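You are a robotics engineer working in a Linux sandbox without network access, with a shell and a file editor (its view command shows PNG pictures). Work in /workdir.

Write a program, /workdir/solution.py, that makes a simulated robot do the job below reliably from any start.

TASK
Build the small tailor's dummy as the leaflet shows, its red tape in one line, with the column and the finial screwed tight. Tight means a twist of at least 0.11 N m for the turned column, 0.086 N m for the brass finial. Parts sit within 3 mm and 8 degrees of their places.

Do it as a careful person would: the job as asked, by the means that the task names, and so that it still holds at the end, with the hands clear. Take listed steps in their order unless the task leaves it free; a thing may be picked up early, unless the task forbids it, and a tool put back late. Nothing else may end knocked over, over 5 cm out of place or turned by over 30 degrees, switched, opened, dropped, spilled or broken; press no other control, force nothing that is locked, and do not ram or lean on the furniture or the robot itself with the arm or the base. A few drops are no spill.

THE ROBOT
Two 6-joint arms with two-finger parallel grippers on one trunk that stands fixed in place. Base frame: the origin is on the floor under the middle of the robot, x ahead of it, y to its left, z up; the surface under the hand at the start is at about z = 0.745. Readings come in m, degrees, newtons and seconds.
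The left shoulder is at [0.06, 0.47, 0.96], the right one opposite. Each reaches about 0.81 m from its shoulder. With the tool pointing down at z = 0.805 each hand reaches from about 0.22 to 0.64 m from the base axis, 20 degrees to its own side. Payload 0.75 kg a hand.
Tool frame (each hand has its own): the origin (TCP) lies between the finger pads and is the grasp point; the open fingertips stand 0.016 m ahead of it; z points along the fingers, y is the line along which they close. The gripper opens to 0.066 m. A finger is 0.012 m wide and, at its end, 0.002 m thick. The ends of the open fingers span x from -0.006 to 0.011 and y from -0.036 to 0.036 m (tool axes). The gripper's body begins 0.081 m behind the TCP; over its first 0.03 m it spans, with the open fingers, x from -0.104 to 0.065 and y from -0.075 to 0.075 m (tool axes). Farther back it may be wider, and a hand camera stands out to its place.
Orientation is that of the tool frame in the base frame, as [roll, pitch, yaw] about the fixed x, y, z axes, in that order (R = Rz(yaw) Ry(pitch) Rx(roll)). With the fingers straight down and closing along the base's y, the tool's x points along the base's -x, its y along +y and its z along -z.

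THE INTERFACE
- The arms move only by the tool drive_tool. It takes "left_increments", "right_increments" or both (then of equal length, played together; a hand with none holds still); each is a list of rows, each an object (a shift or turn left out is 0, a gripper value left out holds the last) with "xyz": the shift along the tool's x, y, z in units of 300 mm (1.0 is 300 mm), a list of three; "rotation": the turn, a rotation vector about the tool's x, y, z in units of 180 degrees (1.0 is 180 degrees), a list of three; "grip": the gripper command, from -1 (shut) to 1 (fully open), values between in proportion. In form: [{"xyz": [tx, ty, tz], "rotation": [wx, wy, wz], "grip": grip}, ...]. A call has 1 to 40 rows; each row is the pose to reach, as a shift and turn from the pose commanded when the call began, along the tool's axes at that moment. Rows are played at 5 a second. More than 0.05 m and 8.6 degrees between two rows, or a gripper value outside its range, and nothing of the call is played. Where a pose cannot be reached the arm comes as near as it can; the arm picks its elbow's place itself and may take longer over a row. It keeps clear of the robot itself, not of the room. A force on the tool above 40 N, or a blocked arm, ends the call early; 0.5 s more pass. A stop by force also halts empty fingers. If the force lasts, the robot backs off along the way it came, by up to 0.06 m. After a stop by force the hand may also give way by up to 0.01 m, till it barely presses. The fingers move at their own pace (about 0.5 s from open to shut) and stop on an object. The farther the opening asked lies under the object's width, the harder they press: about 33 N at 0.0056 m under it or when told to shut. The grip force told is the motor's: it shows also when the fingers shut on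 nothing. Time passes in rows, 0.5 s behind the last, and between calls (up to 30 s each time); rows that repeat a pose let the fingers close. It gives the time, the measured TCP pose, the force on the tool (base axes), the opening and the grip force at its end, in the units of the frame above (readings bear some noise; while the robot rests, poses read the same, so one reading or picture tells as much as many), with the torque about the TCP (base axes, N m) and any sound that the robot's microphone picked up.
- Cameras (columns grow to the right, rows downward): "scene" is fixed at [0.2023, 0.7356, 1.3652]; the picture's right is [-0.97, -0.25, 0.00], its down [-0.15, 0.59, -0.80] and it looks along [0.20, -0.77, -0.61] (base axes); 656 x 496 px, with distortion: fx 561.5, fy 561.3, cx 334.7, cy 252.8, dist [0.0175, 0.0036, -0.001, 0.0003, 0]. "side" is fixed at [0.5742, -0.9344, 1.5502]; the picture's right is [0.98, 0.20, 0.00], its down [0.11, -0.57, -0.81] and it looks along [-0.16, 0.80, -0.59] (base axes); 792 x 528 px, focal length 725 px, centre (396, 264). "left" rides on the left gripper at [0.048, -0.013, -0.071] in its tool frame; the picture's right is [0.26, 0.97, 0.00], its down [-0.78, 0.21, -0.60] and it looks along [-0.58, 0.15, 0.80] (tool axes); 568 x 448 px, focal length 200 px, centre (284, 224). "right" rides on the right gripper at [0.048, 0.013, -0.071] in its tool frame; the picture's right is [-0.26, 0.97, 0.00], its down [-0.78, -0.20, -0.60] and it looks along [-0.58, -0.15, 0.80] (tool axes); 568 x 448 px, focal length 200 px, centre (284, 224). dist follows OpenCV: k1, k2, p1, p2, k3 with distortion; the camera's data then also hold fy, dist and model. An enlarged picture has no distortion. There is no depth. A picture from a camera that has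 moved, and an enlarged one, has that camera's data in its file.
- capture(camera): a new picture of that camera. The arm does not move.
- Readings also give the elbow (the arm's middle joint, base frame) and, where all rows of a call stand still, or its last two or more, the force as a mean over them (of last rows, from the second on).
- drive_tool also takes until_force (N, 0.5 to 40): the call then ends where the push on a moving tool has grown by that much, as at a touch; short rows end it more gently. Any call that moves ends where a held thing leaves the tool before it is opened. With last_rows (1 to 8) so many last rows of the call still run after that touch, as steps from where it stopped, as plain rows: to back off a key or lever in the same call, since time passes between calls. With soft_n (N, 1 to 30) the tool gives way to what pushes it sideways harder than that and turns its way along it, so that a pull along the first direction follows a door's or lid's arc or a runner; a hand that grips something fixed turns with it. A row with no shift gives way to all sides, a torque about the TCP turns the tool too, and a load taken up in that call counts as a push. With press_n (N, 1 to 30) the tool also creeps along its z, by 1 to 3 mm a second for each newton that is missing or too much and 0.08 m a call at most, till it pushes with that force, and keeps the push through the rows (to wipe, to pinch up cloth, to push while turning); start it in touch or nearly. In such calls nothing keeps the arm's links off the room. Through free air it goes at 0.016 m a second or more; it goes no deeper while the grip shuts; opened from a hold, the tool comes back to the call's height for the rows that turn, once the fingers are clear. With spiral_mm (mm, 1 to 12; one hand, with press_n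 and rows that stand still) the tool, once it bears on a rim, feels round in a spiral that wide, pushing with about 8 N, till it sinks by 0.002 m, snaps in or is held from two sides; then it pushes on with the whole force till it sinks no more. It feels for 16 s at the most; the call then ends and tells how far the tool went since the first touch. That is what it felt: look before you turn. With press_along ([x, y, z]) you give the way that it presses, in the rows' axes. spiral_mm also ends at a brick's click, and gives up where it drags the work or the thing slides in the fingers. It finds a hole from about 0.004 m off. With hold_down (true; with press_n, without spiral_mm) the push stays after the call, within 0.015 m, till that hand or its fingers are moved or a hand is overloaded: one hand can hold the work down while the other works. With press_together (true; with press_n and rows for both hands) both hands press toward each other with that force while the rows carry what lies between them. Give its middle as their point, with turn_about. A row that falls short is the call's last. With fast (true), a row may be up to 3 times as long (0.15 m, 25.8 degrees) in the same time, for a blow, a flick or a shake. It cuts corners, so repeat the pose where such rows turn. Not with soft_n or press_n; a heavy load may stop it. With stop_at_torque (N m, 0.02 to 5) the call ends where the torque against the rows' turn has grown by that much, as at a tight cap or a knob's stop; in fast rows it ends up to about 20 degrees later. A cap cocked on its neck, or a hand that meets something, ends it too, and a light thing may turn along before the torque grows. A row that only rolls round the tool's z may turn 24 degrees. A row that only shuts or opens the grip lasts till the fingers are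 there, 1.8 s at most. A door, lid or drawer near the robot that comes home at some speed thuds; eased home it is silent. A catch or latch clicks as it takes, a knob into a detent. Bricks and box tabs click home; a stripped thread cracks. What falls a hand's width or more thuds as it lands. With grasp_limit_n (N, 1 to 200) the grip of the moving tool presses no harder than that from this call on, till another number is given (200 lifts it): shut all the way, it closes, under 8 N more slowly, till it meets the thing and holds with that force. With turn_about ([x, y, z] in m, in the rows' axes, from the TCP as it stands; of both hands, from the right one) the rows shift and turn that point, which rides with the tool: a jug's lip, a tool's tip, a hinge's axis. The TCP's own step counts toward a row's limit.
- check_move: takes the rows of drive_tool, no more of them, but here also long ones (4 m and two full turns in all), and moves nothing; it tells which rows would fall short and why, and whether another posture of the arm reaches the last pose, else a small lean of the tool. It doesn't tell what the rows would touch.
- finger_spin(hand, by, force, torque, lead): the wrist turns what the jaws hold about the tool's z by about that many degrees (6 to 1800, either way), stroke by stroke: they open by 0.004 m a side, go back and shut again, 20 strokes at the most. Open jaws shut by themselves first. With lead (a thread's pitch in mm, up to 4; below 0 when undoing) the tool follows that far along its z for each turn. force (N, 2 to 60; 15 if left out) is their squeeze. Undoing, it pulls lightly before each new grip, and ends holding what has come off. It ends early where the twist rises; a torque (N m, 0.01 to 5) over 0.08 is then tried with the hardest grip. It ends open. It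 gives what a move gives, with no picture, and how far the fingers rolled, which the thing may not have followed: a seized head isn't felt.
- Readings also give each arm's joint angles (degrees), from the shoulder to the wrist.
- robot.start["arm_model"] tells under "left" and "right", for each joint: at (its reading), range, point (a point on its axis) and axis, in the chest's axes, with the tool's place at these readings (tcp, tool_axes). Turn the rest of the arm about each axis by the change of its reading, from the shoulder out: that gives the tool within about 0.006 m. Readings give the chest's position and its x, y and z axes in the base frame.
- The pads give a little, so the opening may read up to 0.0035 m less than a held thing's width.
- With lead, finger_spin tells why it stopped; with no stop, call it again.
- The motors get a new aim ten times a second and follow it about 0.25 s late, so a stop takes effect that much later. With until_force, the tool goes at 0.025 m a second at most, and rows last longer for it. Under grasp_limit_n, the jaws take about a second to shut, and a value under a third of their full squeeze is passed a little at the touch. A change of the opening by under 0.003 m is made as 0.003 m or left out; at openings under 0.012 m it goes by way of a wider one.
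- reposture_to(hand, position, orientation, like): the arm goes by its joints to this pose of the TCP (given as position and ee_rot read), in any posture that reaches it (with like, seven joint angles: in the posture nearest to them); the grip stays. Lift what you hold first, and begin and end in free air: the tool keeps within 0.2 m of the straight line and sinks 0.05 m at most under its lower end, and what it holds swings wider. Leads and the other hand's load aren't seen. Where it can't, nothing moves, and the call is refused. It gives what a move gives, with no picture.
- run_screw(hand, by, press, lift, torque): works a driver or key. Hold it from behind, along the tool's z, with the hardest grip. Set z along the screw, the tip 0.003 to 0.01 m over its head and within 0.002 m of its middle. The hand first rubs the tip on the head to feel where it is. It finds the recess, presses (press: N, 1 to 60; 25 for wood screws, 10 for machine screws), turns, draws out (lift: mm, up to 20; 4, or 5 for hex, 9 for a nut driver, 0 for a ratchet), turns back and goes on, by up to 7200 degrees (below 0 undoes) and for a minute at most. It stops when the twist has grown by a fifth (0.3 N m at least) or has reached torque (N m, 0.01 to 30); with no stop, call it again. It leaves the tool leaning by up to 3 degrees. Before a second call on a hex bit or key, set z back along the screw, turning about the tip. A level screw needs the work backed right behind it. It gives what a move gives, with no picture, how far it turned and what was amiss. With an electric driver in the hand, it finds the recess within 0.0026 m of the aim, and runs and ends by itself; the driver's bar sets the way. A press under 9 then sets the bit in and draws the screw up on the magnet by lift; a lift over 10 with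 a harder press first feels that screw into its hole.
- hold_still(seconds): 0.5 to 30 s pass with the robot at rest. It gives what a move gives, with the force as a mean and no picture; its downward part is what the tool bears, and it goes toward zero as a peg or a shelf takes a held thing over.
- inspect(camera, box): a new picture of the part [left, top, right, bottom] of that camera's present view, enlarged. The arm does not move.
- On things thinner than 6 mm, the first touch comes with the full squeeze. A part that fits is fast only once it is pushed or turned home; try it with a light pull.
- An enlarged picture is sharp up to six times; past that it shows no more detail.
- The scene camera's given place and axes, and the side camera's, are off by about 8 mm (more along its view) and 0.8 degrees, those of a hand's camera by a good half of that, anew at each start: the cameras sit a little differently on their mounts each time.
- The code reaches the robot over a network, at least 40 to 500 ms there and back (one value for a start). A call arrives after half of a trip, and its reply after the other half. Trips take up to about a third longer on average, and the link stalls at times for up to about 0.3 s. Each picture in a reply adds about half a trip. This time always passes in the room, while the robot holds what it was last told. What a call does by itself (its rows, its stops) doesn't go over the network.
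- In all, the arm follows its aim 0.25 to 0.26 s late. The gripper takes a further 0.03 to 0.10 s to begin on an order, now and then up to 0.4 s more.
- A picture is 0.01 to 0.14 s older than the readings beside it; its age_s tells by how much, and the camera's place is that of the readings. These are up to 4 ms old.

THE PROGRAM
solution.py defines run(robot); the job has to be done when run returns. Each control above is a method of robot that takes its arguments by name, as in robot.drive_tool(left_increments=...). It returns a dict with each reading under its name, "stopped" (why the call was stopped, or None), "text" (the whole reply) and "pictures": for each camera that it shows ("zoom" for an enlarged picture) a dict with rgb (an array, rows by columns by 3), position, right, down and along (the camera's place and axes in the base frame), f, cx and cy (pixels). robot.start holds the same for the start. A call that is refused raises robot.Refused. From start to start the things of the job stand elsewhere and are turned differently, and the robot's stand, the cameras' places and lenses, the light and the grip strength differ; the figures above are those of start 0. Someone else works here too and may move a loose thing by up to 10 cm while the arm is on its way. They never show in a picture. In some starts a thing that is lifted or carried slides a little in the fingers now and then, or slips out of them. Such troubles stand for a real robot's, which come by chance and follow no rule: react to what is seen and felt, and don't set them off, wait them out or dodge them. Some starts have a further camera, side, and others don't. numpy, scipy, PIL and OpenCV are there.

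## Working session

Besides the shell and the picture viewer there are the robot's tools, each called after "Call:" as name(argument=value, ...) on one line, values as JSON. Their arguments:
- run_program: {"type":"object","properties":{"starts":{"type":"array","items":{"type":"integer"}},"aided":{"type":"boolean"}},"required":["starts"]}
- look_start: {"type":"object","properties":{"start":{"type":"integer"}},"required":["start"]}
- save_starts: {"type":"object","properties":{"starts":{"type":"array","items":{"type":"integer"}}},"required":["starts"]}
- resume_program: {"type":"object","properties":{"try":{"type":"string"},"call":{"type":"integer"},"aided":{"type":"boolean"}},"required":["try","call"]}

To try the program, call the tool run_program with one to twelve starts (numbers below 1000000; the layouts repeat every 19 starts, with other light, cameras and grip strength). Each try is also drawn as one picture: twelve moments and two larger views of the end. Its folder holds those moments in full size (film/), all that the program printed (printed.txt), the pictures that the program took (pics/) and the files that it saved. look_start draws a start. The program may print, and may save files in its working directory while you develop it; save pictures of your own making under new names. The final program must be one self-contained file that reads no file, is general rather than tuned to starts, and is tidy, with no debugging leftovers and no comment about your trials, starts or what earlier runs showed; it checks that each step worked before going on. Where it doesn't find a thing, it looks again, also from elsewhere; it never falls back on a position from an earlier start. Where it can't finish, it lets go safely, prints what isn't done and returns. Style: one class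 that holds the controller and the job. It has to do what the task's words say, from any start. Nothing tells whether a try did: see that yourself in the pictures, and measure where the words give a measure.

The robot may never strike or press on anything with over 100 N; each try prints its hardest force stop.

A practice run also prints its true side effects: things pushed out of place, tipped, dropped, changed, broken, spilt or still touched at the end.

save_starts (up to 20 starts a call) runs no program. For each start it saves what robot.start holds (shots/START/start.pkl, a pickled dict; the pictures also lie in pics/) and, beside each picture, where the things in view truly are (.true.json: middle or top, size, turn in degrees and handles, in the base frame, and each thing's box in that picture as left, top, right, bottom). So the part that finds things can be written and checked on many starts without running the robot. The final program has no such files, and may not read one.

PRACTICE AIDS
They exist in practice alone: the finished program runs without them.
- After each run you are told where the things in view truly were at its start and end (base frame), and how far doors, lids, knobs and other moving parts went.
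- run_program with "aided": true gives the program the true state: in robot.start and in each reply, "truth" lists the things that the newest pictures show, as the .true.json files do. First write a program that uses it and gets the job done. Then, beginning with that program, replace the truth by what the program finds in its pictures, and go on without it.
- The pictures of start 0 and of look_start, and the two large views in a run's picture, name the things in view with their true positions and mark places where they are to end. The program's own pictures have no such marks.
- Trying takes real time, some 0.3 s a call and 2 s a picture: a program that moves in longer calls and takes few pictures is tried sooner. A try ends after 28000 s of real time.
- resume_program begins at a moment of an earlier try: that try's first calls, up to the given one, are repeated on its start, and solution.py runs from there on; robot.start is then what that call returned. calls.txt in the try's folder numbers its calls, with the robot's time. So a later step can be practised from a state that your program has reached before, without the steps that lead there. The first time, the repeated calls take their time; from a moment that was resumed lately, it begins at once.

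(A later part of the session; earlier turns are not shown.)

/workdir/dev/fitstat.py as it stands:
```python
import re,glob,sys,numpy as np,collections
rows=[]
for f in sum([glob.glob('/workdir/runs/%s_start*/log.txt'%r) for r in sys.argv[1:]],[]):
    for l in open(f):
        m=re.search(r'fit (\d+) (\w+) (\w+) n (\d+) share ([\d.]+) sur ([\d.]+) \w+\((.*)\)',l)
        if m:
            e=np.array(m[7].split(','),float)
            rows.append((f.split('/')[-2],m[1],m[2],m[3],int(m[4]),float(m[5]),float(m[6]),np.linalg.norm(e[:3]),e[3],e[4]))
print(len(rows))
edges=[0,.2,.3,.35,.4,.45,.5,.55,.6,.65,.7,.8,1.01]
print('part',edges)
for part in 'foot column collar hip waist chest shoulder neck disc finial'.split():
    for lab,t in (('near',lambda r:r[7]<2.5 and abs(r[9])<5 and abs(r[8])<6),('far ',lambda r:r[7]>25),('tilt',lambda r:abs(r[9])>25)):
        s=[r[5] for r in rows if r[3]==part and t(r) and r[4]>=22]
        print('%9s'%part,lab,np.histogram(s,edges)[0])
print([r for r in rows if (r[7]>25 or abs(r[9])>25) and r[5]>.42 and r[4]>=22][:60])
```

```bash
cd /workdir; python3 dev/fitstat.py 039 040 041 | cut -c1-2500; grep -h "recover" runs/0{39,40,41}_*/log.txt | sed 's/^\[[^]]*\] //' | sed 's/:[0-9]*//g' | sort | uniq -c | sort -rn | cut -c1-200
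```

```text
16170
part [0, 0.2, 0.3, 0.35, 0.4, 0.45, 0.5, 0.55, 0.6, 0.65, 0.7, 0.8, 1.01]
     foot near [ 0  0  1  1  0  2  3  1  6  8 32 84]
     foot far  [0 0 0 0 0 0 0 3 0 0 0 8]
     foot tilt [0 0 0 0 0 0 0 0 0 0 0 0]
   column near [  0   0   0   0   0   1   3   7   7  19  53 370]
   column far  [ 6 15  0  0  0  0  0  0  0  0  3  1]
   column tilt [0 0 0 0 0 0 0 0 0 0 0 0]
   collar near [  0   1   0   2   8  18  15  26   9  19  53 107]
   collar far  [0 0 0 0 0 0 0 0 0 0 0 3]
   collar tilt [0 0 0 0 0 0 0 0 0 0 0 0]
      hip near [  0   0   0   0   0   1   0   2   4   9  71 175]
      hip far  [104  12   4   0   0   0   0   0   0   0   8   5]
      hip tilt [28  2  0  0  4  2  0  0  0  0  0  0]
    waist near [  0   0   1   0   0   1   1   3   9   8  31 202]
    waist far  [13  0  0  0  1  0  0  0  0  0  0  3]
    waist tilt [7 4 5 0 1 0 0 0 0 0 0 0]
    chest near [  0   0   0   0   0   0   3   8  12  18 111 183]
    chest far  [178  57   6   0   1   0   0   0   0   0   0   0]
    chest tilt [207  79   4   4   1   0   0   0   0   0   0   0]
 shoulder near [  0   0   0   0   0   2   0   7  11   4  42 265]
 shoulder far  [2 0 0 0 1 3 1 0 0 0 0 3]
 shoulder tilt [4 8 0 1 0 3 0 0 0 0 0 0]
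     neck near [  0   0   0   4   2   3   6   6  12  11  30 225]
     neck far  [0 0 0 0 0 0 0 0 0 0 3 0]
     neck tilt [0 0 0 0 0 0 0 0 0 0 0 0]
     disc near [  0   0   1   2   5   7  10   9   6  19  52 161]
     disc far  [0 0 0 0 0 0 0 0 0 0 0 4]
     disc tilt [0 0 0 0 0 0 0 0 0 0 0 0]
   finial near [  0   0   0   0   0   0   0   0   1   5  51 357]
   finial far  [0 0 0 0 0 0 0 0 0 0 0 4]
   finial tilt [0 0 0 0 0 2 0 1 1 2 1 0]
[('039_start100', '16', 'scene', 'hip', 138, 0.78, 6.6, np.float64(28.538219986537353), np.float64(20.0), np.float64(0.0)), ('039_start100', '17', 'scene', 'hip', 138, 0.78, 6.6, np.float64(30.299009884813067), np.float64(-160.0), np.float64(0.0)), ('039_start100', '18', 'scene', 'hip', 138, 0.78, 6.6, np.float64(28.538219986537353), np.float64(20.0), np.float64(0.0)), ('039_start100', '19', 'scene', 'hip', 138, 0.78, 6.6, np.float64(28.538219986537353), np.float64(20.0), np.float64(0.0)), ('039_start107', '112', 'scene', 'hip', 107, 0.44, 0.5, np.float64(17.17963911145982), np.float64(-180.0), np.float64(180.0)), ('039_start109', '23', 'scene', 'shoulder', 70, 0.44, 2.2, np.float64(26.426123438749013), np.float64(172.0), np.float64(0.0)), ('040_start116', '181', 'scene', 'hip', 90, 0.43, 3.6, np.float64(12.658988901172163), np.float64(-15.0), np.float64(180.0)), ('040_start116', '185', 'scene', 'hip', 92, 0.44, 3.7, np.float64(13.425721582097552), np.float64(165.0), np.float64(180.0)), ('040_start112', '377', 'scene', 'shoulder', 23, 0.48, 0.4, np.float64(269.66034191182064), np.float64(148.0), np.float64(106.0)), ('040_start112', '380', 'scene', 'shoulder', 23, 0.48, 0.4, np.float64(269.66034191182064), np.float64(148.0), np.float64(106.0)), ('040_start112', '381', 'scene', 'shoulder', 23, 0.48, 0.4, np.float64(269.66034191182064), np.float64(148.0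), np.float64(106.0)), ('040_start115', '131', 'right', 'column', 56, 0.98, 2.9, np.float64(25.829246988636736), np.float64(0.0), np.float64(-0.8)), ('040_start118', '84', 'scene', 'foot', 68, 0.91, 12.7, np.float64(27.81474429147246), np.float64(0.0), np.float64(0.0)), ('040_start120', '5', 'scene', 'foot', 58, 0.56, 1.2, np.float64(25.080071770232237), np.float64(0.0), np.float64(0.0)), ('040_start120', '6', 'scene', 'foot', 58, 0.56, 1.2, np.float64(25.080071770232237), np.float64(0.0), np.float64(0.0)), ('040_start120', '7', 'scene', 'foot', 58, 0.56, 1.2, np.float64(25.080071770232237), np.float64(0.0), np.float64(0.0)), ('040_start120', '16', 'scene', 'hip', 173, 0.76, 4.2, np.float64(33.18041591059401), np.float64(3.0), np.float64(0.0)), ('040_start120', '17', 'scene', 'hip', 177, 0.77, 4.2, np.float64(33.34276533222762), np.float64(-177.0), np.float64(0.0)), ('040_start120', '18', 'scene', 'hip', 177, 0.77, 4.2, np.float64(33.34276533222762), np.float64(-177.0), np.float64(0.0)), ('040_start120', '19', 'scene', 'hip', 177, 0.77, 4.2, np.float64(33.34276533222762), np.float64(-177.0), np.float64(0.0)), (
     10 recover Trouble('the chest is not where it was') confirm < take_hold < pick < add
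     10 recover Trouble('no hand can fit the column from where it is') add < build
      6 recover Trouble('the column is not where it was') confirm < take_hold < pick < relay
      3 recover Trouble('the left arm was stopped stopped in row 5 (left hand) the held thing left the tool; the commanded pose is now the measured one') move_joints < travel < go < insert < add
      2 recover Trouble('the left arm was stopped stopped in row 6 (left hand) the held thing left the tool; the commanded pose is now the measured one') move_joints < travel < go < insert < add
      1 recover Trouble('the waist is not where it was') confirm < take_hold < pick < add
      1 recover Trouble('the right arm was stopped stopped in row 6 (right hand) the held thing left the tool; the commanded pose is now the measured one') move_joints < move < pick < relay < <genexpr
      1 recover Trouble('the right arm was stopped stopped in row 6 (right hand) the held thing left the tool; the commanded pose is now the measured one') move_joints < move < pick < add
      1 recover Trouble('the right arm was stopped out of reach') move_joints < travel < go < steady < screw
      1 recover Trouble('the neck is not where it was') confirm < take_hold < pick < add
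      1 recover Trouble('the left arm was stopped stopped in row 8 (left hand) the held thing left the tool; the commanded pose is now the measured one') move_joints < travel < go < insert < add
      1 recover Trouble('the left arm was stopped stopped in row 7 (left hand) the held thing left the tool; the commanded pose is now the measured one') move_joints < travel < go < put
      1 recover Trouble('the left arm was stopped stopped in row 6 (left hand) the held thing left the tool; the commanded pose is now the measured one') move_joints < travel < go < put
      1 recover Trouble('the left arm was stopped stopped in row 3 (left hand) the held thing left the tool; the commanded pose is now the measured one') move_joints < travel < go < insert < add
      1 recover Trouble('the left arm was stopped stopped in row 23 (left hand) the held thing left the tool; the commanded pose is now the measured one') move_joints < travel < go < put
      1 recover Trouble('the left arm was stopped stopped in row 14 (left hand) the held thing left the tool; the commanded pose is now the measured one') move_joints < travel < go < insert < add
      1 recover Trouble('the left arm was stopped stopped in row 13 (left hand) the held thing left the tool; the commanded pose is now the measured one') move_joints < travel < go < insert < add
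      1 recover Trouble('the left arm was stopped stopped in row 1 (left hand) the held thing left the tool; the commanded pose is now the measured one') move_joints < travel < go < insert < add
      1 recover Trouble('the hip is not where it was') confirm < take_hold < pick < relay
      1 recover Trouble('the finial is not where it was') confirm < take_hold < pick < relay
      1 recover Trouble('the column cannot be made out in the fingers') insert < add < build
      1 recover Trouble('the collar is not where it was') confirm < take_hold < pick < add
```

```bash
cd /workdir; cat src/f_plan.py src/h_build.py
```

```text
    # ---- planning

    def whim(self, count=None):
        """Noise for the planner's ratings, so that what has gone wrong is tried another way."""
        return self.random.normal(0, 0.15 * min(self.setbacks, 4), count)

    def daring(self):
        """By how much the planner's margins shrink once several attempts have come to nothing."""
        return np.clip(self.setbacks - 2, 0, 5) * MM

    def ease(self, hand, tool, gap, around):
        """How well a hand can go straight in to a pose: None if not at all, else up to 1."""
        postures = []
        for pose in (tool, tool @ shift(z=-BACK_OFF), shift(z=LIFT) @ tool):
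            postures.append(self.joints_for(hand, pose))
            if not in_range(postures[-1]):
                return None
        postures = np.array(postures)
        room = min(self.clearance(hand, joints, gap, around, other_arm=False)
                   for joints in postures)
        slack = np.minimum(postures - JOINT_RANGE[0], JOINT_RANGE[1] - postures).min()
        bend = abs(postures[:, 4]).min() - WRIST_BEND
        if (room < 3 * MM - self.daring() or min(slack, bend) < 0.03
                or np.ptp(postures, axis=0).max() > 0.6):
            return None
        return min(room / 0.02, slack / 0.25, bend / 0.2, 1) - 0.08 * abs(postures[0, [3, 5]]).sum()

    def good_grasps(self, name, around, hands=SIDE, tilts=TILTS):
        """The grasps of a part that these hands can make, the best first."""
        pose, good = self.pose(name), []
        for hand in hands:
            for grasp in grasps(name, pose, tilts, FINGER_ROOM - self.daring()):
                ease = self.ease(hand, pose @ grasp.tool, grasp.opening, around)
                if ease is not None:
                    crosswise = grasp.width > (HOLDS[name][2] if upright(pose) else 20) * MM + MM
                    grasp.hand = hand
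                    grasp.rating = ease - abs(grasp.tilt) / 50 - 0.3 * crosswise + self.whim()
                    good.append(grasp)
        return sorted(good, key=lambda grasp: -grasp.rating)

    def seat(self, name):
        """Where a part belongs; the dummy faces the robot, one shoulder toward the helping arm."""
        if name == 'foot':
            return frame(position=[*self.site, TABLE_Z])
        base, height = SEATS[name]
        below = self.pose(base) if base in self.built else self.seat(base)
        yaw = heading(below[:, 0] if SHAPES[base].taped else SHOULDER[HELPER] - below[:3, 3])
        return frame(rot_z(yaw), apply(below, [0, 0, height * MM]))

    def in_its_turn(self, name):
        """The surroundings as they will be when a part's turn has come."""
        before = ORDER[:ORDER.index(name)]
        dummy = [apply(self.seat(part), self.cloud[part]) for part in before]
        return self.surroundings(BUILDER, ignore=[*before, name], extra=dummy)

    @staticmethod
    def set_downs(hand, tool, pose, place):
        """A held part's pose on the table, moved to a place and turned in ways that suit a hand."""
        pose = shift(z=place[2] - TABLE_Z) @ pose
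        axes = (pose @ tool)[:3, :3]
        pointing = axes[:, 2] if axes[2, 2] > -0.98 else -axes[:, 0]
        ahead = pointing if pose[2, 2] > 0.7 else -pose[:, 2]
        outward = heading(place - SHOULDER[hand]) - heading(ahead)
        return [frame(rot_z(outward + turn), [*place[:2], 0]) @ pose
                for turn in (0, 0.45, -0.45, 0.9, -0.9, 1.5, -1.5, 2.2, -2.2)]

    def plan_fit(self, name):
        """A grasp with which a hand can take a part to its seat, and its turn there; or None."""
        if not upright(self.pose(name)) or not self.tape_known(name):
            return None
        around, seat, plans = self.in_its_turn(name), self.seat(name), []
        choice = ([BUILDER], [0]) if name in THREADS else (SIDE, TILTS[:-2])
        for grasp in self.good_grasps(name, around, *choice):
            if plans and grasp.rating < max(plan[0] for plan in plans) - 1:
                break
            turns = self.set_downs(grasp.hand, grasp.tool, shift(z=TABLE_Z), seat[:3, 3])
            for pose in [seat] if SHAPES[name].taped else turns:
                ease = self.ease(grasp.hand, pose @ grasp.tool, grasp.opening, around)
                if ease is not None:
                    stroke = self.joints_for(grasp.hand, pose @ grasp.tool)[5] * (name in THREADS)
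                    plans.append((grasp.rating + ease + 0.25 * stroke, grasp, inverse(seat) @ pose))
        return max(plans, key=lambda plan: plan[0])[1:] if plans else None

    def lane_distance(self, points, site):
        """How far points are from the foot on its way to a site."""
        start = self.pose('foot')[:2, 3]
        lane = np.linspace(start, site, 30)
        return cKDTree(lane).query(points[:, :2])[0] - SHAPES['foot'].radius

    def in_the_lane(self, site):
        return [name for name in self.loose_parts() if name != 'foot' and self.lane_distance(
            apply(self.pose(name), self.cloud[name][::3]), site).min() < 0.012]

    def free_spots(self, name, radius):
        """Places on the table with room for a part, the roomiest and handiest first."""
        spots = np.mgrid[0.27:0.54:0.02, -0.3:0.61:0.02, TABLE_Z:1].reshape(3, -1).T
        around = self.surroundings(BUILDER, ignore=[name]).tree.data
        room = cKDTree(around[around[:, 2] < TABLE_Z + 0.11, :2]).query(spots[:, :2])[0]
        room = np.minimum(room, self.lane_distance(spots, self.site)) - radius
        reach = np.linalg.norm((spots - SHOULDER[BUILDER])[:, :2], axis=1)
        cost = (np.maximum(abs(reach - 0.41) - 0.09, 0) + 2 * np.maximum(0.04 - room, 0)
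                + 0.15 * np.linalg.norm(spots - self.pose(name)[:3, 3], axis=1)
                + 0.03 * self.whim(len(spots)))
        chosen = []
        for i in np.argsort(cost):
            if (room[i] > 0.016 and reach[i] > 0.27
                    and all(math.dist(spots[i], spot) > 0.025 for spot in chosen)):
                chosen.append(spots[i])
        return chosen

    def is_easy(self, hand, pose, grasp, around):
        return (self.ease(hand, pose @ grasp.tool, grasp.opening, around) or 0) > 0.1

    def plan_relay(self, name):
        """A grasp and a place that make a part handy, or are a step toward that; or None."""
        def standing(tool):
            return laid(name, np.eye(3))

        def tipped(tool):
            return laid(name, swung(np.eye(3), tool, safe_lean(name)))

        def on_its_side(tool):
            if upside_down(pose):
                return laid(name, swung(pose[:3, :3], tool, 90 * DEG))
            hinge = unit(np.cross(pose[:3, 2], [0, 0, 1])) * (lean(pose) - 90 * DEG)
            return laid(name, Rotation.from_rotvec(hinge).as_matrix() @ pose[:3, :3])

        def as_it_is(tool):
            return laid(name, pose[:3, :3])

        def handy(spot):
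            return any(self.is_easy(BUILDER, shift(*spot), grasp, later)
                       for grasp in grasps(name, shift(*spot), [0]))

        def nearer(spot):
            builder = SHOULDER[BUILDER][:2]
            return math.dist(spot[:2], builder) < math.dist(pose[:2, 3], builder) - 0.05

        def can_be_stood_up(place):
            return any(self.is_easy(hand, place, grasp, around)
                       for grasp in raisers for hand in SIDE)

        def any_will_do(_):
            return True

        pose, options = self.pose(name), {}
        around, later = self.surroundings(BUILDER, ignore=[name]), self.in_its_turn(name)
        for grasp in self.good_grasps(name, around):
            options.setdefault((grasp.hand, *np.round(grasp.tool[2, :3], 1)), grasp)
        raisers = [grasp for grasp in grasps(name, pose, TILTS)
                   if grasp.tool[2, 2] < -0.15 and clears_table(tipped(grasp.tool) @ grasp.tool)]
        aims = [(standing, spot_test, any_will_do) for spot_test in (handy, nearer, any_will_do)]
        if lean(pose) > 112 * DEG:
            aims = [(on_its_side, any_will_do, any_will_do), (as_it_is, nearer, any_will_do)]
        elif not upright(pose):
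            aims += [(tipped, any_will_do, any_will_do), (as_it_is, any_will_do, can_be_stood_up),
                     (as_it_is, nearer, any_will_do)]
        for attitude, spot_test, place_test in aims:
            holds = [grasp for grasp in options.values()
                     if clears_table(attitude(grasp.tool) @ grasp.tool)]
            radius = SHAPES[name].radius if attitude is standing else extent(name)
            for spot in filter(spot_test, self.free_spots(name, radius) if holds else []):
                for grasp in holds:
                    for place in self.set_downs(grasp.hand, grasp.tool, attitude(grasp.tool), spot):
                        if self.is_easy(grasp.hand, place, grasp, around) and place_test(place):
                            return grasp, place
        return None

    def plan_nudge(self, name):
        """A hand, its pose behind a part, and a way to push that toward open ground; or None."""
        centre = apply(self.pose(name), middle(name))
        offsets = apply(self.pose(name), self.cloud[name]) - centre
        around, others = self.surroundings(BUILDER), self.surroundings(BUILDER, ignore=[name])
        goal = [*self.free_spots(name, 0.05), *self.free_spots(name, 0), (0.4, 0.2, 0)][0]
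        ways = sorted(circle(16), key=lambda along: along @ unit(centre - goal) + self.whim())
        for along in ways[:10]:
            ahead = centre + offsets + along * np.array([0.02, 0.04, NUDGE])[:, None, None]
            if others.tree.query(ahead)[0].min() < 3 * MM or ahead[..., 0].min() < DECK_EDGE[0]:
                continue
            for behind, tilt, yaw, hand in itertools.product((0.015, 0.035), TILTS, range(8), SIDE):
                tip = centre + along * ((offsets @ along).min() - behind)
                axes = rot_z(heading(along) + yaw * math.pi / 4) @ rot_y(tilt * DEG) @ DOWN
                tool = frame(axes, [*tip[:2], TABLE_Z + 0.006]) @ shift(z=-TIP)
                way = along * (behind + NUDGE)
                if self.ease(hand, tool, NUDGE_GAP, around) is not None and self.can_sweep(
                        hand, tool, way, NUDGE_GAP, others):
                    return hand, tool, way
        return None

    def can_sweep(self, hand, tool, way, gap, around):
        """Whether a hand can carry a pose along a level way."""
        tools = [shift(*way * part) @ tool for part in np.linspace(0, 1, 5)]
        return (np.ptp([self.joints_for(hand, tool) for tool in tools], axis=0).max() < 1.2
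                and all(self.ease(hand, tool, gap, around) is not None for tool in tools))

    @staticmethod
    def suits(site, margin):
        """Whether the builder reaches over a dummy at this site, and the helper up to it."""
        return (site[0] > 0.25 + margin and math.dist(site, SHOULDER[BUILDER][:2]) < 0.47 - margin
                and math.dist(site, SHOULDER[HELPER][:2]) < 0.765 - margin)

    def choose_site(self):
        here = self.pose('foot')[:2, 3]
        if self.suits(here, 0):
            return here
        sites = np.mgrid[0.2:0.5:0.01, 0:0.3:0.01].reshape(2, -1).T
        return min((site for site in sites if self.suits(site, 0.02)),
                   key=lambda site: math.dist(site, here) + 0.15 * len(self.in_the_lane(site)))

    def plan_slide(self):
        """A grasp of the foot's stud and how far it can slide the foot toward its site; or None."""
        pose, around = self.pose('foot'), self.surroundings(BUILDER, ignore=['foot'])
        along = np.append(unit(self.site - pose[:2, 3]), 0)

        def rating(grasp):
            """The jaws should close along the way, and the arm's soft first joint bear little."""
            lever = np.cross(pose[:3, 3] - SHOULDER[grasp.hand], along)[2]
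            return grasp.rating + 0.6 * abs(along @ (pose @ grasp.tool)[:3, 1]) - 2.5 * abs(lever)

        choice = sorted(self.good_grasps('foot', around), key=rating, reverse=True)
        for share, grasp in itertools.product((1, 0.6, 0.3), choice):
            way = np.append(self.site - pose[:2, 3], 0) * share
            if self.can_sweep(grasp.hand, pose @ grasp.tool, way, grasp.opening, around):
                return grasp, way
        return None

    # ---- building

    def headroom(self, name):
        """How far above its seat a part clears the dummy's top."""
        top = max(self.pose(part)[2, 3] + SHAPES[part].height for part in self.built)
        return top - self.seat(name)[2, 3]

    def misfit(self, name):
        """How far a part is beside and above its seat, how it leans and how its tape is turned."""
        pose = inverse(self.seat(name)) @ self.pose(name)
        turn = abs(heading(pose[:, 0])) if SHAPES[name].taped and name != 'hip' else 0
        return SimpleNamespace(offset=pose[:2, 3], aside=math.hypot(*pose[:2, 3]),
                               above=pose[2, 3], lean=lean(pose), turn=turn)

    def is_on_dummy(self, name):
        return name in self.parts() and self.misfit(name).aside < 4 * MM

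    def is_seated(self, name):
        misfit = self.misfit(name)
        return (max(misfit.aside, misfit.above) < 2.8 * MM
                and max(misfit.lean, misfit.turn) < 6 * DEG)

    def mount(self, name, above, deviations):
        """Lets a part's frame ride on the dummy's axis, at a height above its seat."""
        base, height = SEATS[name]
        yaw = heading((inverse(self.pose(base)) @ self.pose(name))[:, 0])
        self.attach(name, base, frame(rot_z(yaw), (0, 0, height * MM + above)), deviations)

    def look_at_top(self, name, cameras):
        """Measures what a part is to sit on, which may have been moved; tells if it was seen."""
        def top_is_seen():
            parts = sorted({SEATS[name][0], self.built[-1]})
            return any([self.look(part, cameras) for part in parts])

        self.loosen('foot', on_table(self.pose('foot'), 0.7, 0))
        if 'hip' in self.built:
            self.loosen('hip', spread(0.1, (0.3, 0.3, 2)))
        if top_is_seen():
            return True
        for slack in (4, 30):
            self.loosen('foot', on_table(self.pose('foot'), slack, 0))
            if self.look('foot', cameras):
                break
        return top_is_seen()

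    def insert(self, hand, name, turn):
        """Lowers a held part onto its seat, or starts it on its thread."""
        cameras = [hand, OTHER[hand], *self.fixed_cameras]
        top, place, clear = self.built[-1], self.seat(name)[:3, 3], self.headroom(name)

        def over_seat(height, offset=(0, 0), yaw=0):
            pose = self.seat(name) @ frame(rot_z(yaw), (*offset, height)) @ turn
            return self.tool_for(name, pose)

        def press(height, enough):
            """Heads for a height; a part that catches above another is centred and stirred."""
            self.creep(hand, over_seat(height))
            aim, angles = np.zeros(2), np.linspace(0, 4 * math.pi, 17)
            spiral = ([np.cos(angles), np.sin(angles)] * np.sin(angles / 4) ** 0.5).T
            yaws = 1.5 * DEG * np.sin(angles / 2)
            for radius in (0.8 * MM, 1.2 * MM, 1.8 * MM):
                misfit = self.misfit(name)
                if misfit.above < enough:
                    return True
                aim = np.clip(aim - 0.8 * misfit.offset, -3 * MM, 3 * MM)
                self.creep(hand, *[over_seat(height, aim + radius * step, yaw)
                                   for step, yaw in zip(spiral, yaws)], speed=0.005)
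            return self.misfit(name).above < enough

        def start(thread):
            """Presses a part onto its thread and turns it about that, as far as the wrist goes."""
            height = thread.lead_in - 0.003
            press(height, thread.lead_in + 0.0012)
            self.check_hold(hand, name, cameras)
            misfit = self.misfit(name)
            if misfit.above > thread.missed or misfit.aside > 3.5 * MM:
                return False
            self.taken_from = None
            angles = np.linspace(0, self.joints[hand][5] + STROKE, 30)
            self.creep(hand, *[over_seat(height - thread.pitch * angle / (2 * math.pi), yaw=-angle)
                               for angle in angles], speed=0.11)
            return True

        self.go(hand, over_seat(clear + 0.02))
        self.watch(OTHER[hand], [place, apply(self.pose(name), middle(name))])
        for _ in range(4):
            if not self.look_at_top(name, cameras):
                self.forget(top)
            if top in self.missing() or math.dist(place, self.seat(name)[:3, 3]) > 0.015:
                raise Trouble(f'the {top} is not where it was')
            seen = self.check_hold(hand, name, cameras)
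            self.move(hand, over_seat(clear + 0.008), 0.03)
            if not (self.check_hold(hand, name, cameras) or seen):
                raise Trouble(f'the {name} cannot be made out in the fingers')
            self.move(hand, over_seat(clear + 0.005), 0.03)
            self.settle(hand, over_seat(clear + 0.002), 0.6 * MM)
            if name in THREADS:
                if start(THREADS[name]):
                    return
            elif press(clear - 0.005, clear - 0.0025) and press(-0.003, 0.002):
                return
            rise = clear + 0.008 - self.misfit(name).above
            self.creep(hand, shift(z=rise) @ self.pose(hand), speed=0.03)
        raise Trouble(f'the {name} does not go on')

    def roll(self, hand, angle, sink):
        """Turns the tool clockwise about its own axis and lets it sink meanwhile."""
        count = math.ceil(abs(angle) / (8 * DEG))
        steps = [frame(rot_z(angle * part), (0, 0, sink * part))
                 for part in np.linspace(0, 1, count + 1)[1:]]
        stopped = self.play(hand, [self.command[hand] @ step for step in steps])
        if stopped:
            raise Trouble(f'the {hand} wrist was stopped: {stopped}')

    def twist(self, hand, readings):
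        """The torque against a clockwise turn of the tool, as a mean of fresh readings."""
        torques = [self.reply[hand + '_ft_torque']]
        for _ in range(readings - 1):
            torques.append(self.call('hold_still', seconds=0.5)[hand + '_ft_torque'])
        return -np.mean(torques, 0) @ self.offset[hand][:3, 2]

    def regrip(self, name):
        """Winds the open hand back and takes the screwed part again."""
        for _ in range(2):
            tools = [self.pose(name) @ grasp.tool for grasp in grasps(name, self.pose(name), [0])]
            tool = min(tools, key=lambda tool: abs(self.joints_for(BUILDER, tool)[5] - STROKE))
            if abs(self.joints_for(BUILDER, tool)[5] - self.joints[BUILDER][5]) > 1:
                self.move_joints(BUILDER, [self.joints_for(BUILDER, tool)], 0.11)
                self.loosen(name, spread(0.7, 0.2))
                self.look(name, [BUILDER, *self.fixed_cameras])
        self.settle(BUILDER, tool, 0.6 * MM)
        self.grip(BUILDER, 0)
        if abs(self.gap(BUILDER) - HOLDS[name][2] * MM) > 3 * MM:
            self.forget(name)
            raise Trouble(f'the {name} has come off its thread')

    def steady(self):
        """Takes hold of the shoulder block, as the body would else turn with the finial."""
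        def tool(short):
            pose = self.pose('shoulder')
            way = pose[:3, 0] * np.sign(pose[:3, 0] @ (pose[:3, 3] - SHOULDER[HELPER]))
            axes = rot_z(heading(way)) @ rot_y(-math.pi / 2) @ DOWN
            return frame(axes, apply(pose, [0, 0, 0.018])) @ shift(z=-0.005 - short)

        self.grip(HELPER, FULL_GAP)
        self.go(HELPER, tool(0.1))
        self.loosen('hip', spread(0.1, (0.3, 0.3, 3)))
        for short in (0.06, 0):
            for name in ('shoulder', 'chest'):
                self.look(name, [HELPER, *self.fixed_cameras])
            self.move(HELPER, tool(short), 0.04)
        self.settle(HELPER, tool(0))
        self.grip(HELPER, 0, force=15)
        if not 0.034 < self.gap(HELPER) < 0.056:
            raise Trouble('the helping hand has no hold of the body')
        self.creep(HELPER, shift(z=-0.002) @ self.pose(HELPER))
        self.loosen('hip', spread(0.2, (0.7, 0.7, 2)))

    def stroke(self, name, idle):
        """Turns a part as far as the wrist goes; tells if the twist got well over tight."""
        thread, start, step = THREADS[name], self.joints[BUILDER][5], 16 * DEG
        height, rises = np.clip(self.misfit(name).above, 0, thread.lead_in), [0] * 3
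        while self.joints[BUILDER][5] > -STROKE:
            self.roll(BUILDER, step, thread.pitch * step / (2 * math.pi))
            idle.append(self.twist(BUILDER, 1))
            rise = idle[-1] - np.median(idle)
            if rise > 0.04:
                rise = self.twist(BUILDER, 4) - np.median(idle)
            rises.append(rise)
            if rise > 1.5 * thread.tight + 0.015 or np.mean(rises[-4:]) > 1.3 * thread.tight:
                return True
            step = (4 if rise > 0.04 else 16) * DEG
        sunk = thread.pitch * (start - self.joints[BUILDER][5]) / (2 * math.pi)
        self.mount(name, max(height - sunk, 0), spread((0.2, 0.2, 0.5), 0.3))
        return False

    def screw(self, name):
        """Screws a part tight that has been started on its thread."""
        idle = [0.05, 0.05]
        height = np.clip(self.misfit(name).above, 0, THREADS[name].lead_in)
        self.mount(name, height, spread(0.5, 0.5))
        for count in range(14):
            self.grip(BUILDER, HOLDS[name][2] * MM + 0.016)
            if name == 'finial' and count == 0:
                self.steady()
            self.regrip(name)
            if self.stroke(name, idle):
                break
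        else:
            raise Trouble(f'the {name} does not get tight')
        if name == 'finial':
            self.roll(BUILDER, -NECK_PLAY, 0)

    def verify(self, name):
        """Measures a part that was fitted; tells if it sits right."""
        cameras = [*SIDE, *self.fixed_cameras]
        self.look_at_top(name, cameras)
        for slack in (1, 4, 8):
            self.loosen(name, spread(slack, 1.5 * slack))
            if self.look(name, cameras):
                return self.is_seated(name)
        self.forget(name)
        raise Trouble(f'the {name} did not stay on')

    def add(self, name):
        """Fits the next part, or goes on from where an earlier attempt has left it."""
        self.hunt(name)
        begun = self.is_on_dummy(name)
        if name in THREADS or not begun or not self.verify(name):
            plan = self.plan_fit(name) if begun else self.prepare(name)
            if plan is None:
                raise Trouble(f'no hand can fit the {name} from where it is')
            grasp, turn = plan
            if name in THREADS and begun:
                self.take_hold(name, grasp)
            else:
                self.pick(name, grasp)
                self.insert(grasp.hand, name, turn)
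            if name in THREADS:
                self.screw(name)
            self.mount(name, 0, spread(1, 1))
            self.let_go(grasp.hand)
            if name == 'finial':
                self.grip(HELPER, FULL_GAP)
                self.move(HELPER, self.pose(HELPER) @ shift(z=-0.1))
            if not self.verify(name):
                raise Trouble(f'the {name} does not sit right')
        self.mount(name, 0, spread((0.35, 0.35, 0.2), (0.2, 0.2, 1)))
        self.built.append(name)

    def build(self):
        if not self.surveyed:
            self.survey()
        self.keep_track()
        if not self.built or len(self.built) == 1 and not self.is_on_dummy('column'):
            self.place_foot()
            for name in ORDER[1:]:
                if not self.is_on_dummy(name):
                    self.prepare(name)
        for name in ORDER[len(self.built):]:
            self.keep_track()
            self.add(name)

    def put_back(self, hand):
        """Returns a part that a hand still carries to where it came from."""
        for name in [name for name in self.parts() if self.parent[name] == hand]:
            if self.gap(hand) < 2 * MM:
                self.forget(name)
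            elif self.taken_from is None:
                self.hand_over(name, None, spread(2, 2))
            else:
                self.creep(hand, shift(z=LIFT) @ self.pose(hand), speed=0.03)
                self.put(hand, name, self.taken_from)

    def withdraw(self, hand):
        """Opens a hand that is near something and draws it back."""
        for name in [name for name in self.parts() if self.parent[name] == hand]:
            self.forget(name)
        for _ in range(2):
            room = self.clearance(hand, self.joints[hand], self.gap(hand), self.surroundings(hand),
                                  other_arm=False)
            if room < 0.012 or self.pose(hand)[2, 3] < TABLE_Z + 0.07:
                self.let_go(hand)

    def clear_hands(self):
        """Empties both hands and takes them out of the way, as far as that can be done."""
        steps = (self.put_back, self.put_back, self.withdraw, self.park, self.park)
        for step, hand in itertools.product(steps, SIDE):
            with contextlib.suppress(Trouble):
                step(hand)

    def look_over(self):
        """Measures the finished body once more; gives the parts that are seen to sit wrong."""
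        wrong = []
        for name in ORDER[ORDER.index('hip'):]:
            self.loosen(name, spread(0.5, 1))
            if self.look(name, self.fixed_cameras) and not self.is_seated(name):
                wrong.append(name)
        return wrong

    def run(self):
        record = 0
        while len(self.built) < len(ORDER) and self.setbacks < 12:
            try:
                self.build()
            except Trouble as trouble:
                print(f'Trouble with {len(self.built)} parts fitted: {trouble}.')
                self.setbacks = 1 if len(self.built) > record else self.setbacks + 1
                record = max(record, len(self.built))
            self.clear_hands()
        left = ORDER[len(self.built):] or self.look_over()
        print('Not fitted right: ' + ', '.join(left) + '.' if left else 'The dummy is built.')


def run(robot):
    DummyBuilder(robot).run()
```

```bash
cd /workdir; cat src/e_tsearch.py src/e_travel.py src/d_motion.py
```

```text
    # ---- finding the parts

    def missing(self):
        return [name for name in SHAPES if name not in self.parent]

    def loose_parts(self):
        return [name for name in self.parts() if name not in self.built and not self.carrier(name)]

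    def open_ground(self):
        """The places where a missing part may be; one that has fallen may lie on the foot."""
        places = TABLE.copy()
        for name in [name for name in self.parts() if self.parent[name] is None]:
            centre, radius = apply(self.pose(name), middle(name)), SHAPES[name].rings[:, 2].max()
            apart = np.linalg.norm(places[:, :2] - centre[:2], axis=1)
            if name == 'foot' and self.surveyed:
                places[:, 2] = np.interp(apart, [0.017, radius, radius + 0.01], [0.022, 0.01, 0])
                radius = 0.02
            places = places[apart > radius + 5 * MM]
        return places

    def find(self, view, name, angles):
        """Searches a whole picture for a part, on the ground or on the dummy."""
        candidates = []
        if self.built and name == ORDER[len(self.built)]:
            candidates = [[self.seat(name)], [self.seat(name) @ shift(z=self.headroom(name))]]
        candidates += sightings(view, self.pose(view.eye), name, angles,
                                self.open_ground(), self.hider(view.eye))
        for poses in candidates:
            points = np.vstack([apply(pose, self.cloud[name]) for pose in poses])
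            close = self.close_up(view.camera, points, 8 * MM)
            if close is not None and self.recognise(close, name, poses):
                self.look(name, [camera for camera in self.fixed_cameras if camera != view.camera])
                return

    def recognise(self, view, name, poses):
        """Takes a part into the filter if a close look shows it near one of some poses."""
        def match(pose):
            raised = pose[2, 3] > laid(name, pose[:3, :3])[2, 3] + 3 * MM
            self.attach(name, None, pose, spread(4, 8) if raised else on_table(pose, 25, 8))
            fit = self.fit(view, name, 6 * MM) if self.in_sight(view.camera, name) > 0.7 else None
            return 0 if fit is None else fit.count * fit.share

        oval = SHAPES[name].tenon is not None
        if SHAPES[name].taped:
            self.tape[name] = np.zeros(2 if oval else 72)
        if oval:
            poses = poses + [pose @ frame(rot_z(math.pi)) for pose in poses]
        if match(max(poses, key=match)) and self.measure(view, name, 6 * MM, count=28, share=0.65):
            return True
        del self.parent[name]
        return False

    def search(self, cameras):
        """Looks for the missing parts; at first the column lies and the others stand."""
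        for camera in cameras:
            view = self.view(camera) if self.missing() else None
            for name in sorted(self.missing(), key=extent, reverse=True):
                usual = FALLEN[name] if name == 'column' else [0]
                self.find(view, name, [0, *FALLEN[name]] if self.surveyed else usual)

    def survey(self):
        """Gauges the hands and their cameras, and finds the parts and the leaflet."""
        stands = np.array([frame(rot_z(turn), (x, y, TABLE_Z)) for x, y, turn in itertools.product(
            np.arange(0.5, 0.72, 0.005), np.arange(-0.1, 0.45, 0.01), np.arange(-0.3, 0.31, 0.04))])
        votes = np.zeros(len(stands))
        for hand in SIDE:
            self.reposture(hand, self.joints[hand])
            for gap in (0.02, FULL_GAP):
                self.grip(hand, gap)
                self.gauge_camera(hand)
        self.search(self.fixed_cameras)
        for hand, x, y in SURVEY:
            self.park(OTHER[hand])
            self.watch(hand, [(x, y, TABLE_Z)], 0.32, 60 * DEG)
            self.gauge_camera(hand)
            apart = {name: math.dist(self.pose(name)[:2, 3], (x, y)) for name in self.parts()}
            for name in sorted(apart, key=apart.get)[:4]:
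                self.look(name, [hand])
            self.search([hand, *self.fixed_cameras])
            for camera in (hand, 'scene'):
                view = self.view(camera)
                votes += leaflet_votes(view, self.pose(view.eye), stands)
        self.leaflet, self.surveyed = apply(stands[np.argmax(votes)], BOARD), True

    def keep_track(self):
        """Checks that the loose parts are where they were, and finds those that are not."""
        view, in_place = self.view('scene'), np.zeros((1, 3))
        for name in self.loose_parts():
            if (self.in_sight('scene', name) > 0.9
                    and likeness(view, self.pose(view.eye), name, self.pose(name), in_place) < 0.2
                    and not self.look(name, self.fixed_cameras)):
                self.forget(name)
        self.search([*self.fixed_cameras, *SIDE])

    def hunt(self, name):
        """Looks for a missing part where it last was, on the dummy, and all over the table."""
        stops = []
        if name in self.last_seen:
            stops += [(hand, (*self.last_seen[name], TABLE_Z)) for hand in SIDE]
        if self.built and name == ORDER[len(self.built)]:
            stops += [(hand, apply(self.seat(name), middle(name))) for hand in SIDE]
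        stops += [(hand, (x, y, TABLE_Z)) for hand, x, y in SURVEY + OUTSKIRTS]
        for (distance, slope), (hand, point) in itertools.product([(0.3, 60), (0.24, 42)], stops):
            if name in self.parts():
                return
            self.park(OTHER[hand])
            way = heading(point - SHOULDER[hand]) + self.random.uniform(-0.8, 0.8)
            if self.watch(hand, [point], distance, slope * DEG, way):
                self.search([hand, *self.fixed_cameras])
        if name in self.missing():
            raise Trouble(f'the {name} is nowhere to be seen')

    def look_for_tape(self, name):
        """Looks at a part from more sides until it is clear where its tape is."""
        start = heading(self.pose(name)[:, 1])
        turns = (0, 2.1, -2.1, 1, -1, math.pi) if SHAPES[name].tenon is None else (0, math.pi)
        for turn, hand in itertools.product(turns, SIDE):
            if self.tape_known(name):
                return
            self.park(OTHER[hand])
            if self.watch(hand, [apply(self.pose(name), middle(name))], 0.2, way=start + turn):
                self.look(name, [hand, *self.fixed_cameras])

    # ---- keeping clear

    def carrier(self, name):
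        """The hand that a part moves with, if any."""
        root = self.chain(name)[-1]
        return root if root in SIDE else None

    def surroundings(self, hand, ignore=(), extra=()):
        """What a hand has to keep clear of, and the points of what it carries."""
        clouds, load = [self.leaflet, *extra], [np.zeros((0, 3))]
        for name in self.parts():
            points = apply(self.pose(name), self.cloud[name])
            if name in ignore:
                continue
            if self.carrier(name) == hand:
                load.append(apply(inverse(self.pose(hand)), points[::4]))
            else:
                clouds.append(points)
        other = OTHER[hand]
        return SimpleNamespace(tree=cKDTree(np.vstack(clouds)), load=np.vstack(load),
                               other=self.true_arm(other, self.joints[other], self.gap(other))[1:])

    def clearance(self, hand, joints, gap, around, other_arm=True):
        """The least distance of an arm and its load from the things around."""
        tool, centres, radii = self.true_arm(hand, joints, gap)
        body = radii > 0.02
        least = (centres[body, 2] - radii[body]).min() - TABLE_Z
        least = min(least, (robot_distance(hand, centres) - radii)[:-ARM_BALLS].min())
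        centres = np.vstack([centres, apply(tool, around.load)])
        radii = np.append(radii, np.zeros(len(around.load)))
        room = around.tree.query(centres, distance_upper_bound=0.1)[0] - radii
        least = min(least, (room - 0.006 * (radii > 0.02)).min())
        if other_arm:
            apart = np.linalg.norm(centres[:, None] - around.other[0], axis=2)
            least = min(least, (apart - radii[:, None] - around.other[1]).min() - 0.015)
        return least

    def raised(self, hand, joints, height, radius):
        """The posture lifted to a height, and drawn in to a radius or as far as reach demands."""
        tool = forward(hand, joints)
        tool[2, 3] = max(tool[2, 3], height)
        outward = unit(np.append(tool[:2, 3] - SHOULDER[hand][:2], 0))
        tool[:3, 3] -= outward * max(outward @ (tool[:3, 3] - SHOULDER[hand]) - radius, 0)
        for _ in range(30):
            raised = solve_arm(hand, tool)
            if abs(raised - joints)[3] > math.pi / 2:
                raised[3:] = joints[3:]
            if in_range(raised):
                return raised
            tool[:3, 3] -= outward * 0.01
        return None

    def route(self, hand, goal):
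        """A low but clear path to a posture, or None."""
        around, gap, start = self.surroundings(hand), self.gap(hand), self.joints[hand]
        ends = [self.clearance(hand, joints, gap, around) for joints in (start, goal)]
        floor = min(forward(hand, joints)[2, 3] for joints in (start, goal)) - 5 * MM

        def clear(a, b):
            count = int(abs(b - a)[:5].max() / 0.04 + abs(b - a)[5] / 0.2) + 2
            for joints in np.linspace(a, b, count):
                need = min(margin, *(end - 2 * MM + 0.03 * abs(joints - posture).max()
                                   for end, posture in zip(ends, (start, goal))))
                if (self.clearance(hand, joints, gap, around) < need
                        or forward(hand, joints)[2, 3] < floor):
                    return False
            return True

        heights = np.roll(np.arange(0.81, 1.21, 0.03), 0 if len(around.load) else -2)
        for margin, radius, height in itertools.product((0.02, 0.008), (1, 0.36, 0.26), heights):
            path = [self.raised(hand, joints, height, radius) for joints in (start, goal)] + [goal]
            if all(joints is not None for joints in path) and all(map(clear, [start, *path], path)):
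                return path
        return None

    def travel(self, hand, goal):
        """Goes to a posture by a clear path."""
        if not in_range(goal):
            raise Trouble(f'the {hand} arm cannot reach where it should')
        start = self.joints[hand].copy()
        if abs(start[4]) < WRIST_BEND / 2:
            start[3:] = goal[3], math.copysign(WRIST_BEND, goal[4]), start[5] + start[3] - goal[3]
        self.reposture(hand, start)
        path = self.route(hand, goal)
        if path is None:
            raise Trouble(f'no clear way for the {hand} arm')
        self.move_joints(hand, path, 0.14)

    def go(self, hand, tool):
        self.travel(hand, self.joints_for(hand, tool))

    def park(self, hand):
        goal = solve_arm(hand, frame(DOWN, SHOULDER[hand] + [0.27, 0.02 * SIDE[hand], 0.02]))
        if abs(goal - self.joints[hand]).max() > 0.1:
            self.travel(hand, goal)

    def watch(self, hand, points, distance=0.22, slope=36 * DEG, way=None):
        """Points a hand's camera at some points, if possible along a heading; tells if it could."""
        points, around = np.array(points), self.surroundings(hand)
        target = points.mean(0)
        turns = np.linspace(-1.6, 1.6, 9) if way is None else np.linspace(-0.8, 0.8, 5)
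        way = heading(target - SHOULDER[hand]) if way is None else way
        options = itertools.product(turns, (0, 0.25, 0.5), (0, 0.25, -0.2, -0.4), (0.15, 0.55, 0.9))
        options = sorted(options, key=lambda option: np.abs(option) @ [1, 1.5, 2, 0.6])
        for turn, farther, steeper, aside in options:
            sight = rot_z(way + turn) @ rot_y(slope + steeper)
            eye = target - sight[:, 0] * distance * (1 + farther)
            axes = sight @ rot_y(-math.pi / 2) @ DOWN @ rot_x(0.14 * SIDE[hand]) @ rot_y(aside)
            tool = frame(axes, eye - axes @ self.offset[hand + ' camera'][:3, 3])
            joints = self.joints_for(hand, tool)
            if (in_range(joints) and apply(tool, [0, 0, -WRIST_TO_TCP])[0] > 0
                    and not behind_balls(points, eye, *around.other).any()
                    and self.clearance(hand, joints, FULL_GAP, around) > 0.03
                    and self.route(hand, joints) is not None):
                self.travel(hand, joints)
                self.grip(hand, FULL_GAP)
                return True
        return False

    # ---- moving

    def joints_for(self, hand, tool):
        """The joint readings at which the tool truly has this pose."""
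        errors = self.state[self.slot[hand + ' arm']]
        flex = from_vector(self.state[self.slot[hand]])
        return solve_arm(hand, shift(*-errors[6:]) @ tool @ inverse(flex)) - errors[:6]

    def true_arm(self, hand, joints, gap):
        errors = self.state[self.slot[hand + ' arm']]
        tool, centres, radii = arm_spheres(hand, joints + errors[:6], gap)
        return shift(*errors[6:]) @ tool, centres + errors[6:], radii

    def lag(self, hand, joints, direction):
        back, forth = self.extra_lag[hand]
        return (joint_lag(hand, joints, direction)
                + (back * (1 - direction) + forth * (1 + direction)) / 2)

    def reposture(self, hand, joints):
        """Goes to a posture close by, by the joints; that also makes the command known again."""
        joints = joints - self.lag(hand, joints, 0)
        command = forward(hand, joints)
        angles = Rotation.from_matrix(command[:3, :3]).as_euler('xyz', degrees=True)
        try:
            self.call('reposture_to', hand=hand, position=command[:3, 3].tolist(),
                      orientation=angles.tolist(), like=np.insert(joints / DEG, 2, 0).tolist())
            self.command[hand] = command
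        except Trouble:
            if self.command[hand] is None:
                raise

    def play(self, hand, commands, **options):
        """Drives through commanded poses; gives the reason if that was stopped."""
        way = between(self.command[hand], commands[0])
        count = math.ceil(max(np.linalg.norm(way[:3]) / 0.035, np.linalg.norm(way[3:]) / 0.145))
        lead_in = [self.command[hand] @ from_vector(way * i / count) for i in range(1, count)]
        commands = lead_in + commands
        while commands:
            rows = []
            for command in commands[:40]:
                way = between(self.command[hand], command) / np.repeat([0.3, math.pi], 3)
                if np.linalg.norm(way[:3]) > 1 or np.linalg.norm(way[3:]) > 0.9:
                    break
                rows.append({'xyz': way[:3].tolist(), 'rotation': way[3:].tolist()})
            reply = self.call('drive_tool', **{hand + '_increments': rows}, **options)
            stopped = reply['stopped'] or ('out of reach' in reply['text'] and 'out of reach')
            self.command[hand], commands = commands[len(rows) - 1], commands[len(rows):]
            if stopped:
                joints = self.joints[hand]
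                self.command[hand] = forward(hand, joints - self.lag(hand, joints, 0))
                return stopped
        return None

    def follow(self, hand, path, speed, **options):
        """Moves along joint values, smoothly and with sag and friction allowed for."""
        start = self.joints[hand]
        path = np.array([start, *path])
        path = np.concatenate([np.linspace(a, b, 8, endpoint=False) for a, b in zip(path, path[1:])]
                              + [path[-1:]])
        tools = [forward(hand, joints) for joints in path]
        ways = np.array([between(a, b) for a, b in zip(tools, tools[1:])])
        shifts, turns = np.linalg.norm(ways.reshape(-1, 2, 3), axis=2).T
        times = np.cumsum([0, *np.maximum(shifts / speed, turns / min(5 * speed, 0.55))])
        count = math.ceil(times[-1] * 5) + 2
        pace = np.minimum(np.minimum(np.arange(count), np.arange(count)[::-1]) + 1, 3)
        moments = np.cumsum(pace) / pace.sum() * times[-1]
        commands, anchor, direction = [], start.copy(), np.zeros(6)
        for joints in np.column_stack([np.interp(moments, times, column) for column in path.T]):
            moving = abs(joints - anchor) > 0.04 * DEG
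            direction[moving], anchor[moving] = np.sign(joints - anchor)[moving], joints[moving]
            commands.append(forward(hand, joints - self.lag(hand, joints, direction)))
        stopped = self.play(hand, commands, **options)
        return stopped, direction

    def move_joints(self, hand, path, speed):
        """Follows a path through free air and learns from where the joints come to rest."""
        stopped, direction = self.follow(hand, path, speed)
        if stopped:
            raise Trouble(f'the {hand} arm was stopped: {stopped}')
        miss = np.clip(self.joints[hand] - path[-1], -DEG, DEG) * (not self.touches(hand))
        for j in np.nonzero(direction)[0]:
            self.extra_lag[hand][int(direction[j] > 0), j] += 0.6 * miss[j]

    def straight_path(self, hand, tool):
        start = self.pose(hand)
        way = between(start, tool)
        count = math.ceil(np.linalg.norm(way[:3]) / 0.015 + np.linalg.norm(way[3:]) / 0.1 + 0.01)
        path = [self.joints_for(hand, start @ from_vector(way * (i + 1) / count))
                for i in range(count)]
        if abs(np.diff([self.joints[hand], *path], axis=0)).max() > 1.5:
            raise Trouble(f'the {hand} wrist would have to flip over')
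        return path

    def move(self, hand, tool, speed=0.06):
        self.move_joints(hand, self.straight_path(hand, tool), speed)

    def creep(self, hand, *tools, speed=0.012):
        """Moves through poses that something may keep the tool from reaching."""
        path = self.straight_path(hand, tools[0])
        path += [self.joints_for(hand, tool) for tool in tools[1:]]
        stopped, _ = self.follow(hand, path, speed)
        if stopped:
            raise Trouble(f'the {hand} arm was stopped: {stopped}')

    def settle(self, hand, tool, tolerance=0.7 * MM):
        """Brings the tool to a pose that is close by, as exactly as it goes without pushing."""
        for _ in range(6):
            if np.linalg.norm((self.pose(hand) - tool)[:3, 3] * [1, 1, 0.7]) < tolerance:
                return
            self.move(hand, tool, 0.03)
            if self.touches(hand):
                self.creep(hand, self.pose(hand))
                return

    def grip(self, hand, gap, force=200):
        rows = [{'grip': float(np.clip(2 * gap / FULL_GAP - 1, -1, 1))}] * 3
        self.call('drive_tool', **{hand + '_increments': rows}, grasp_limit_n=force)
```

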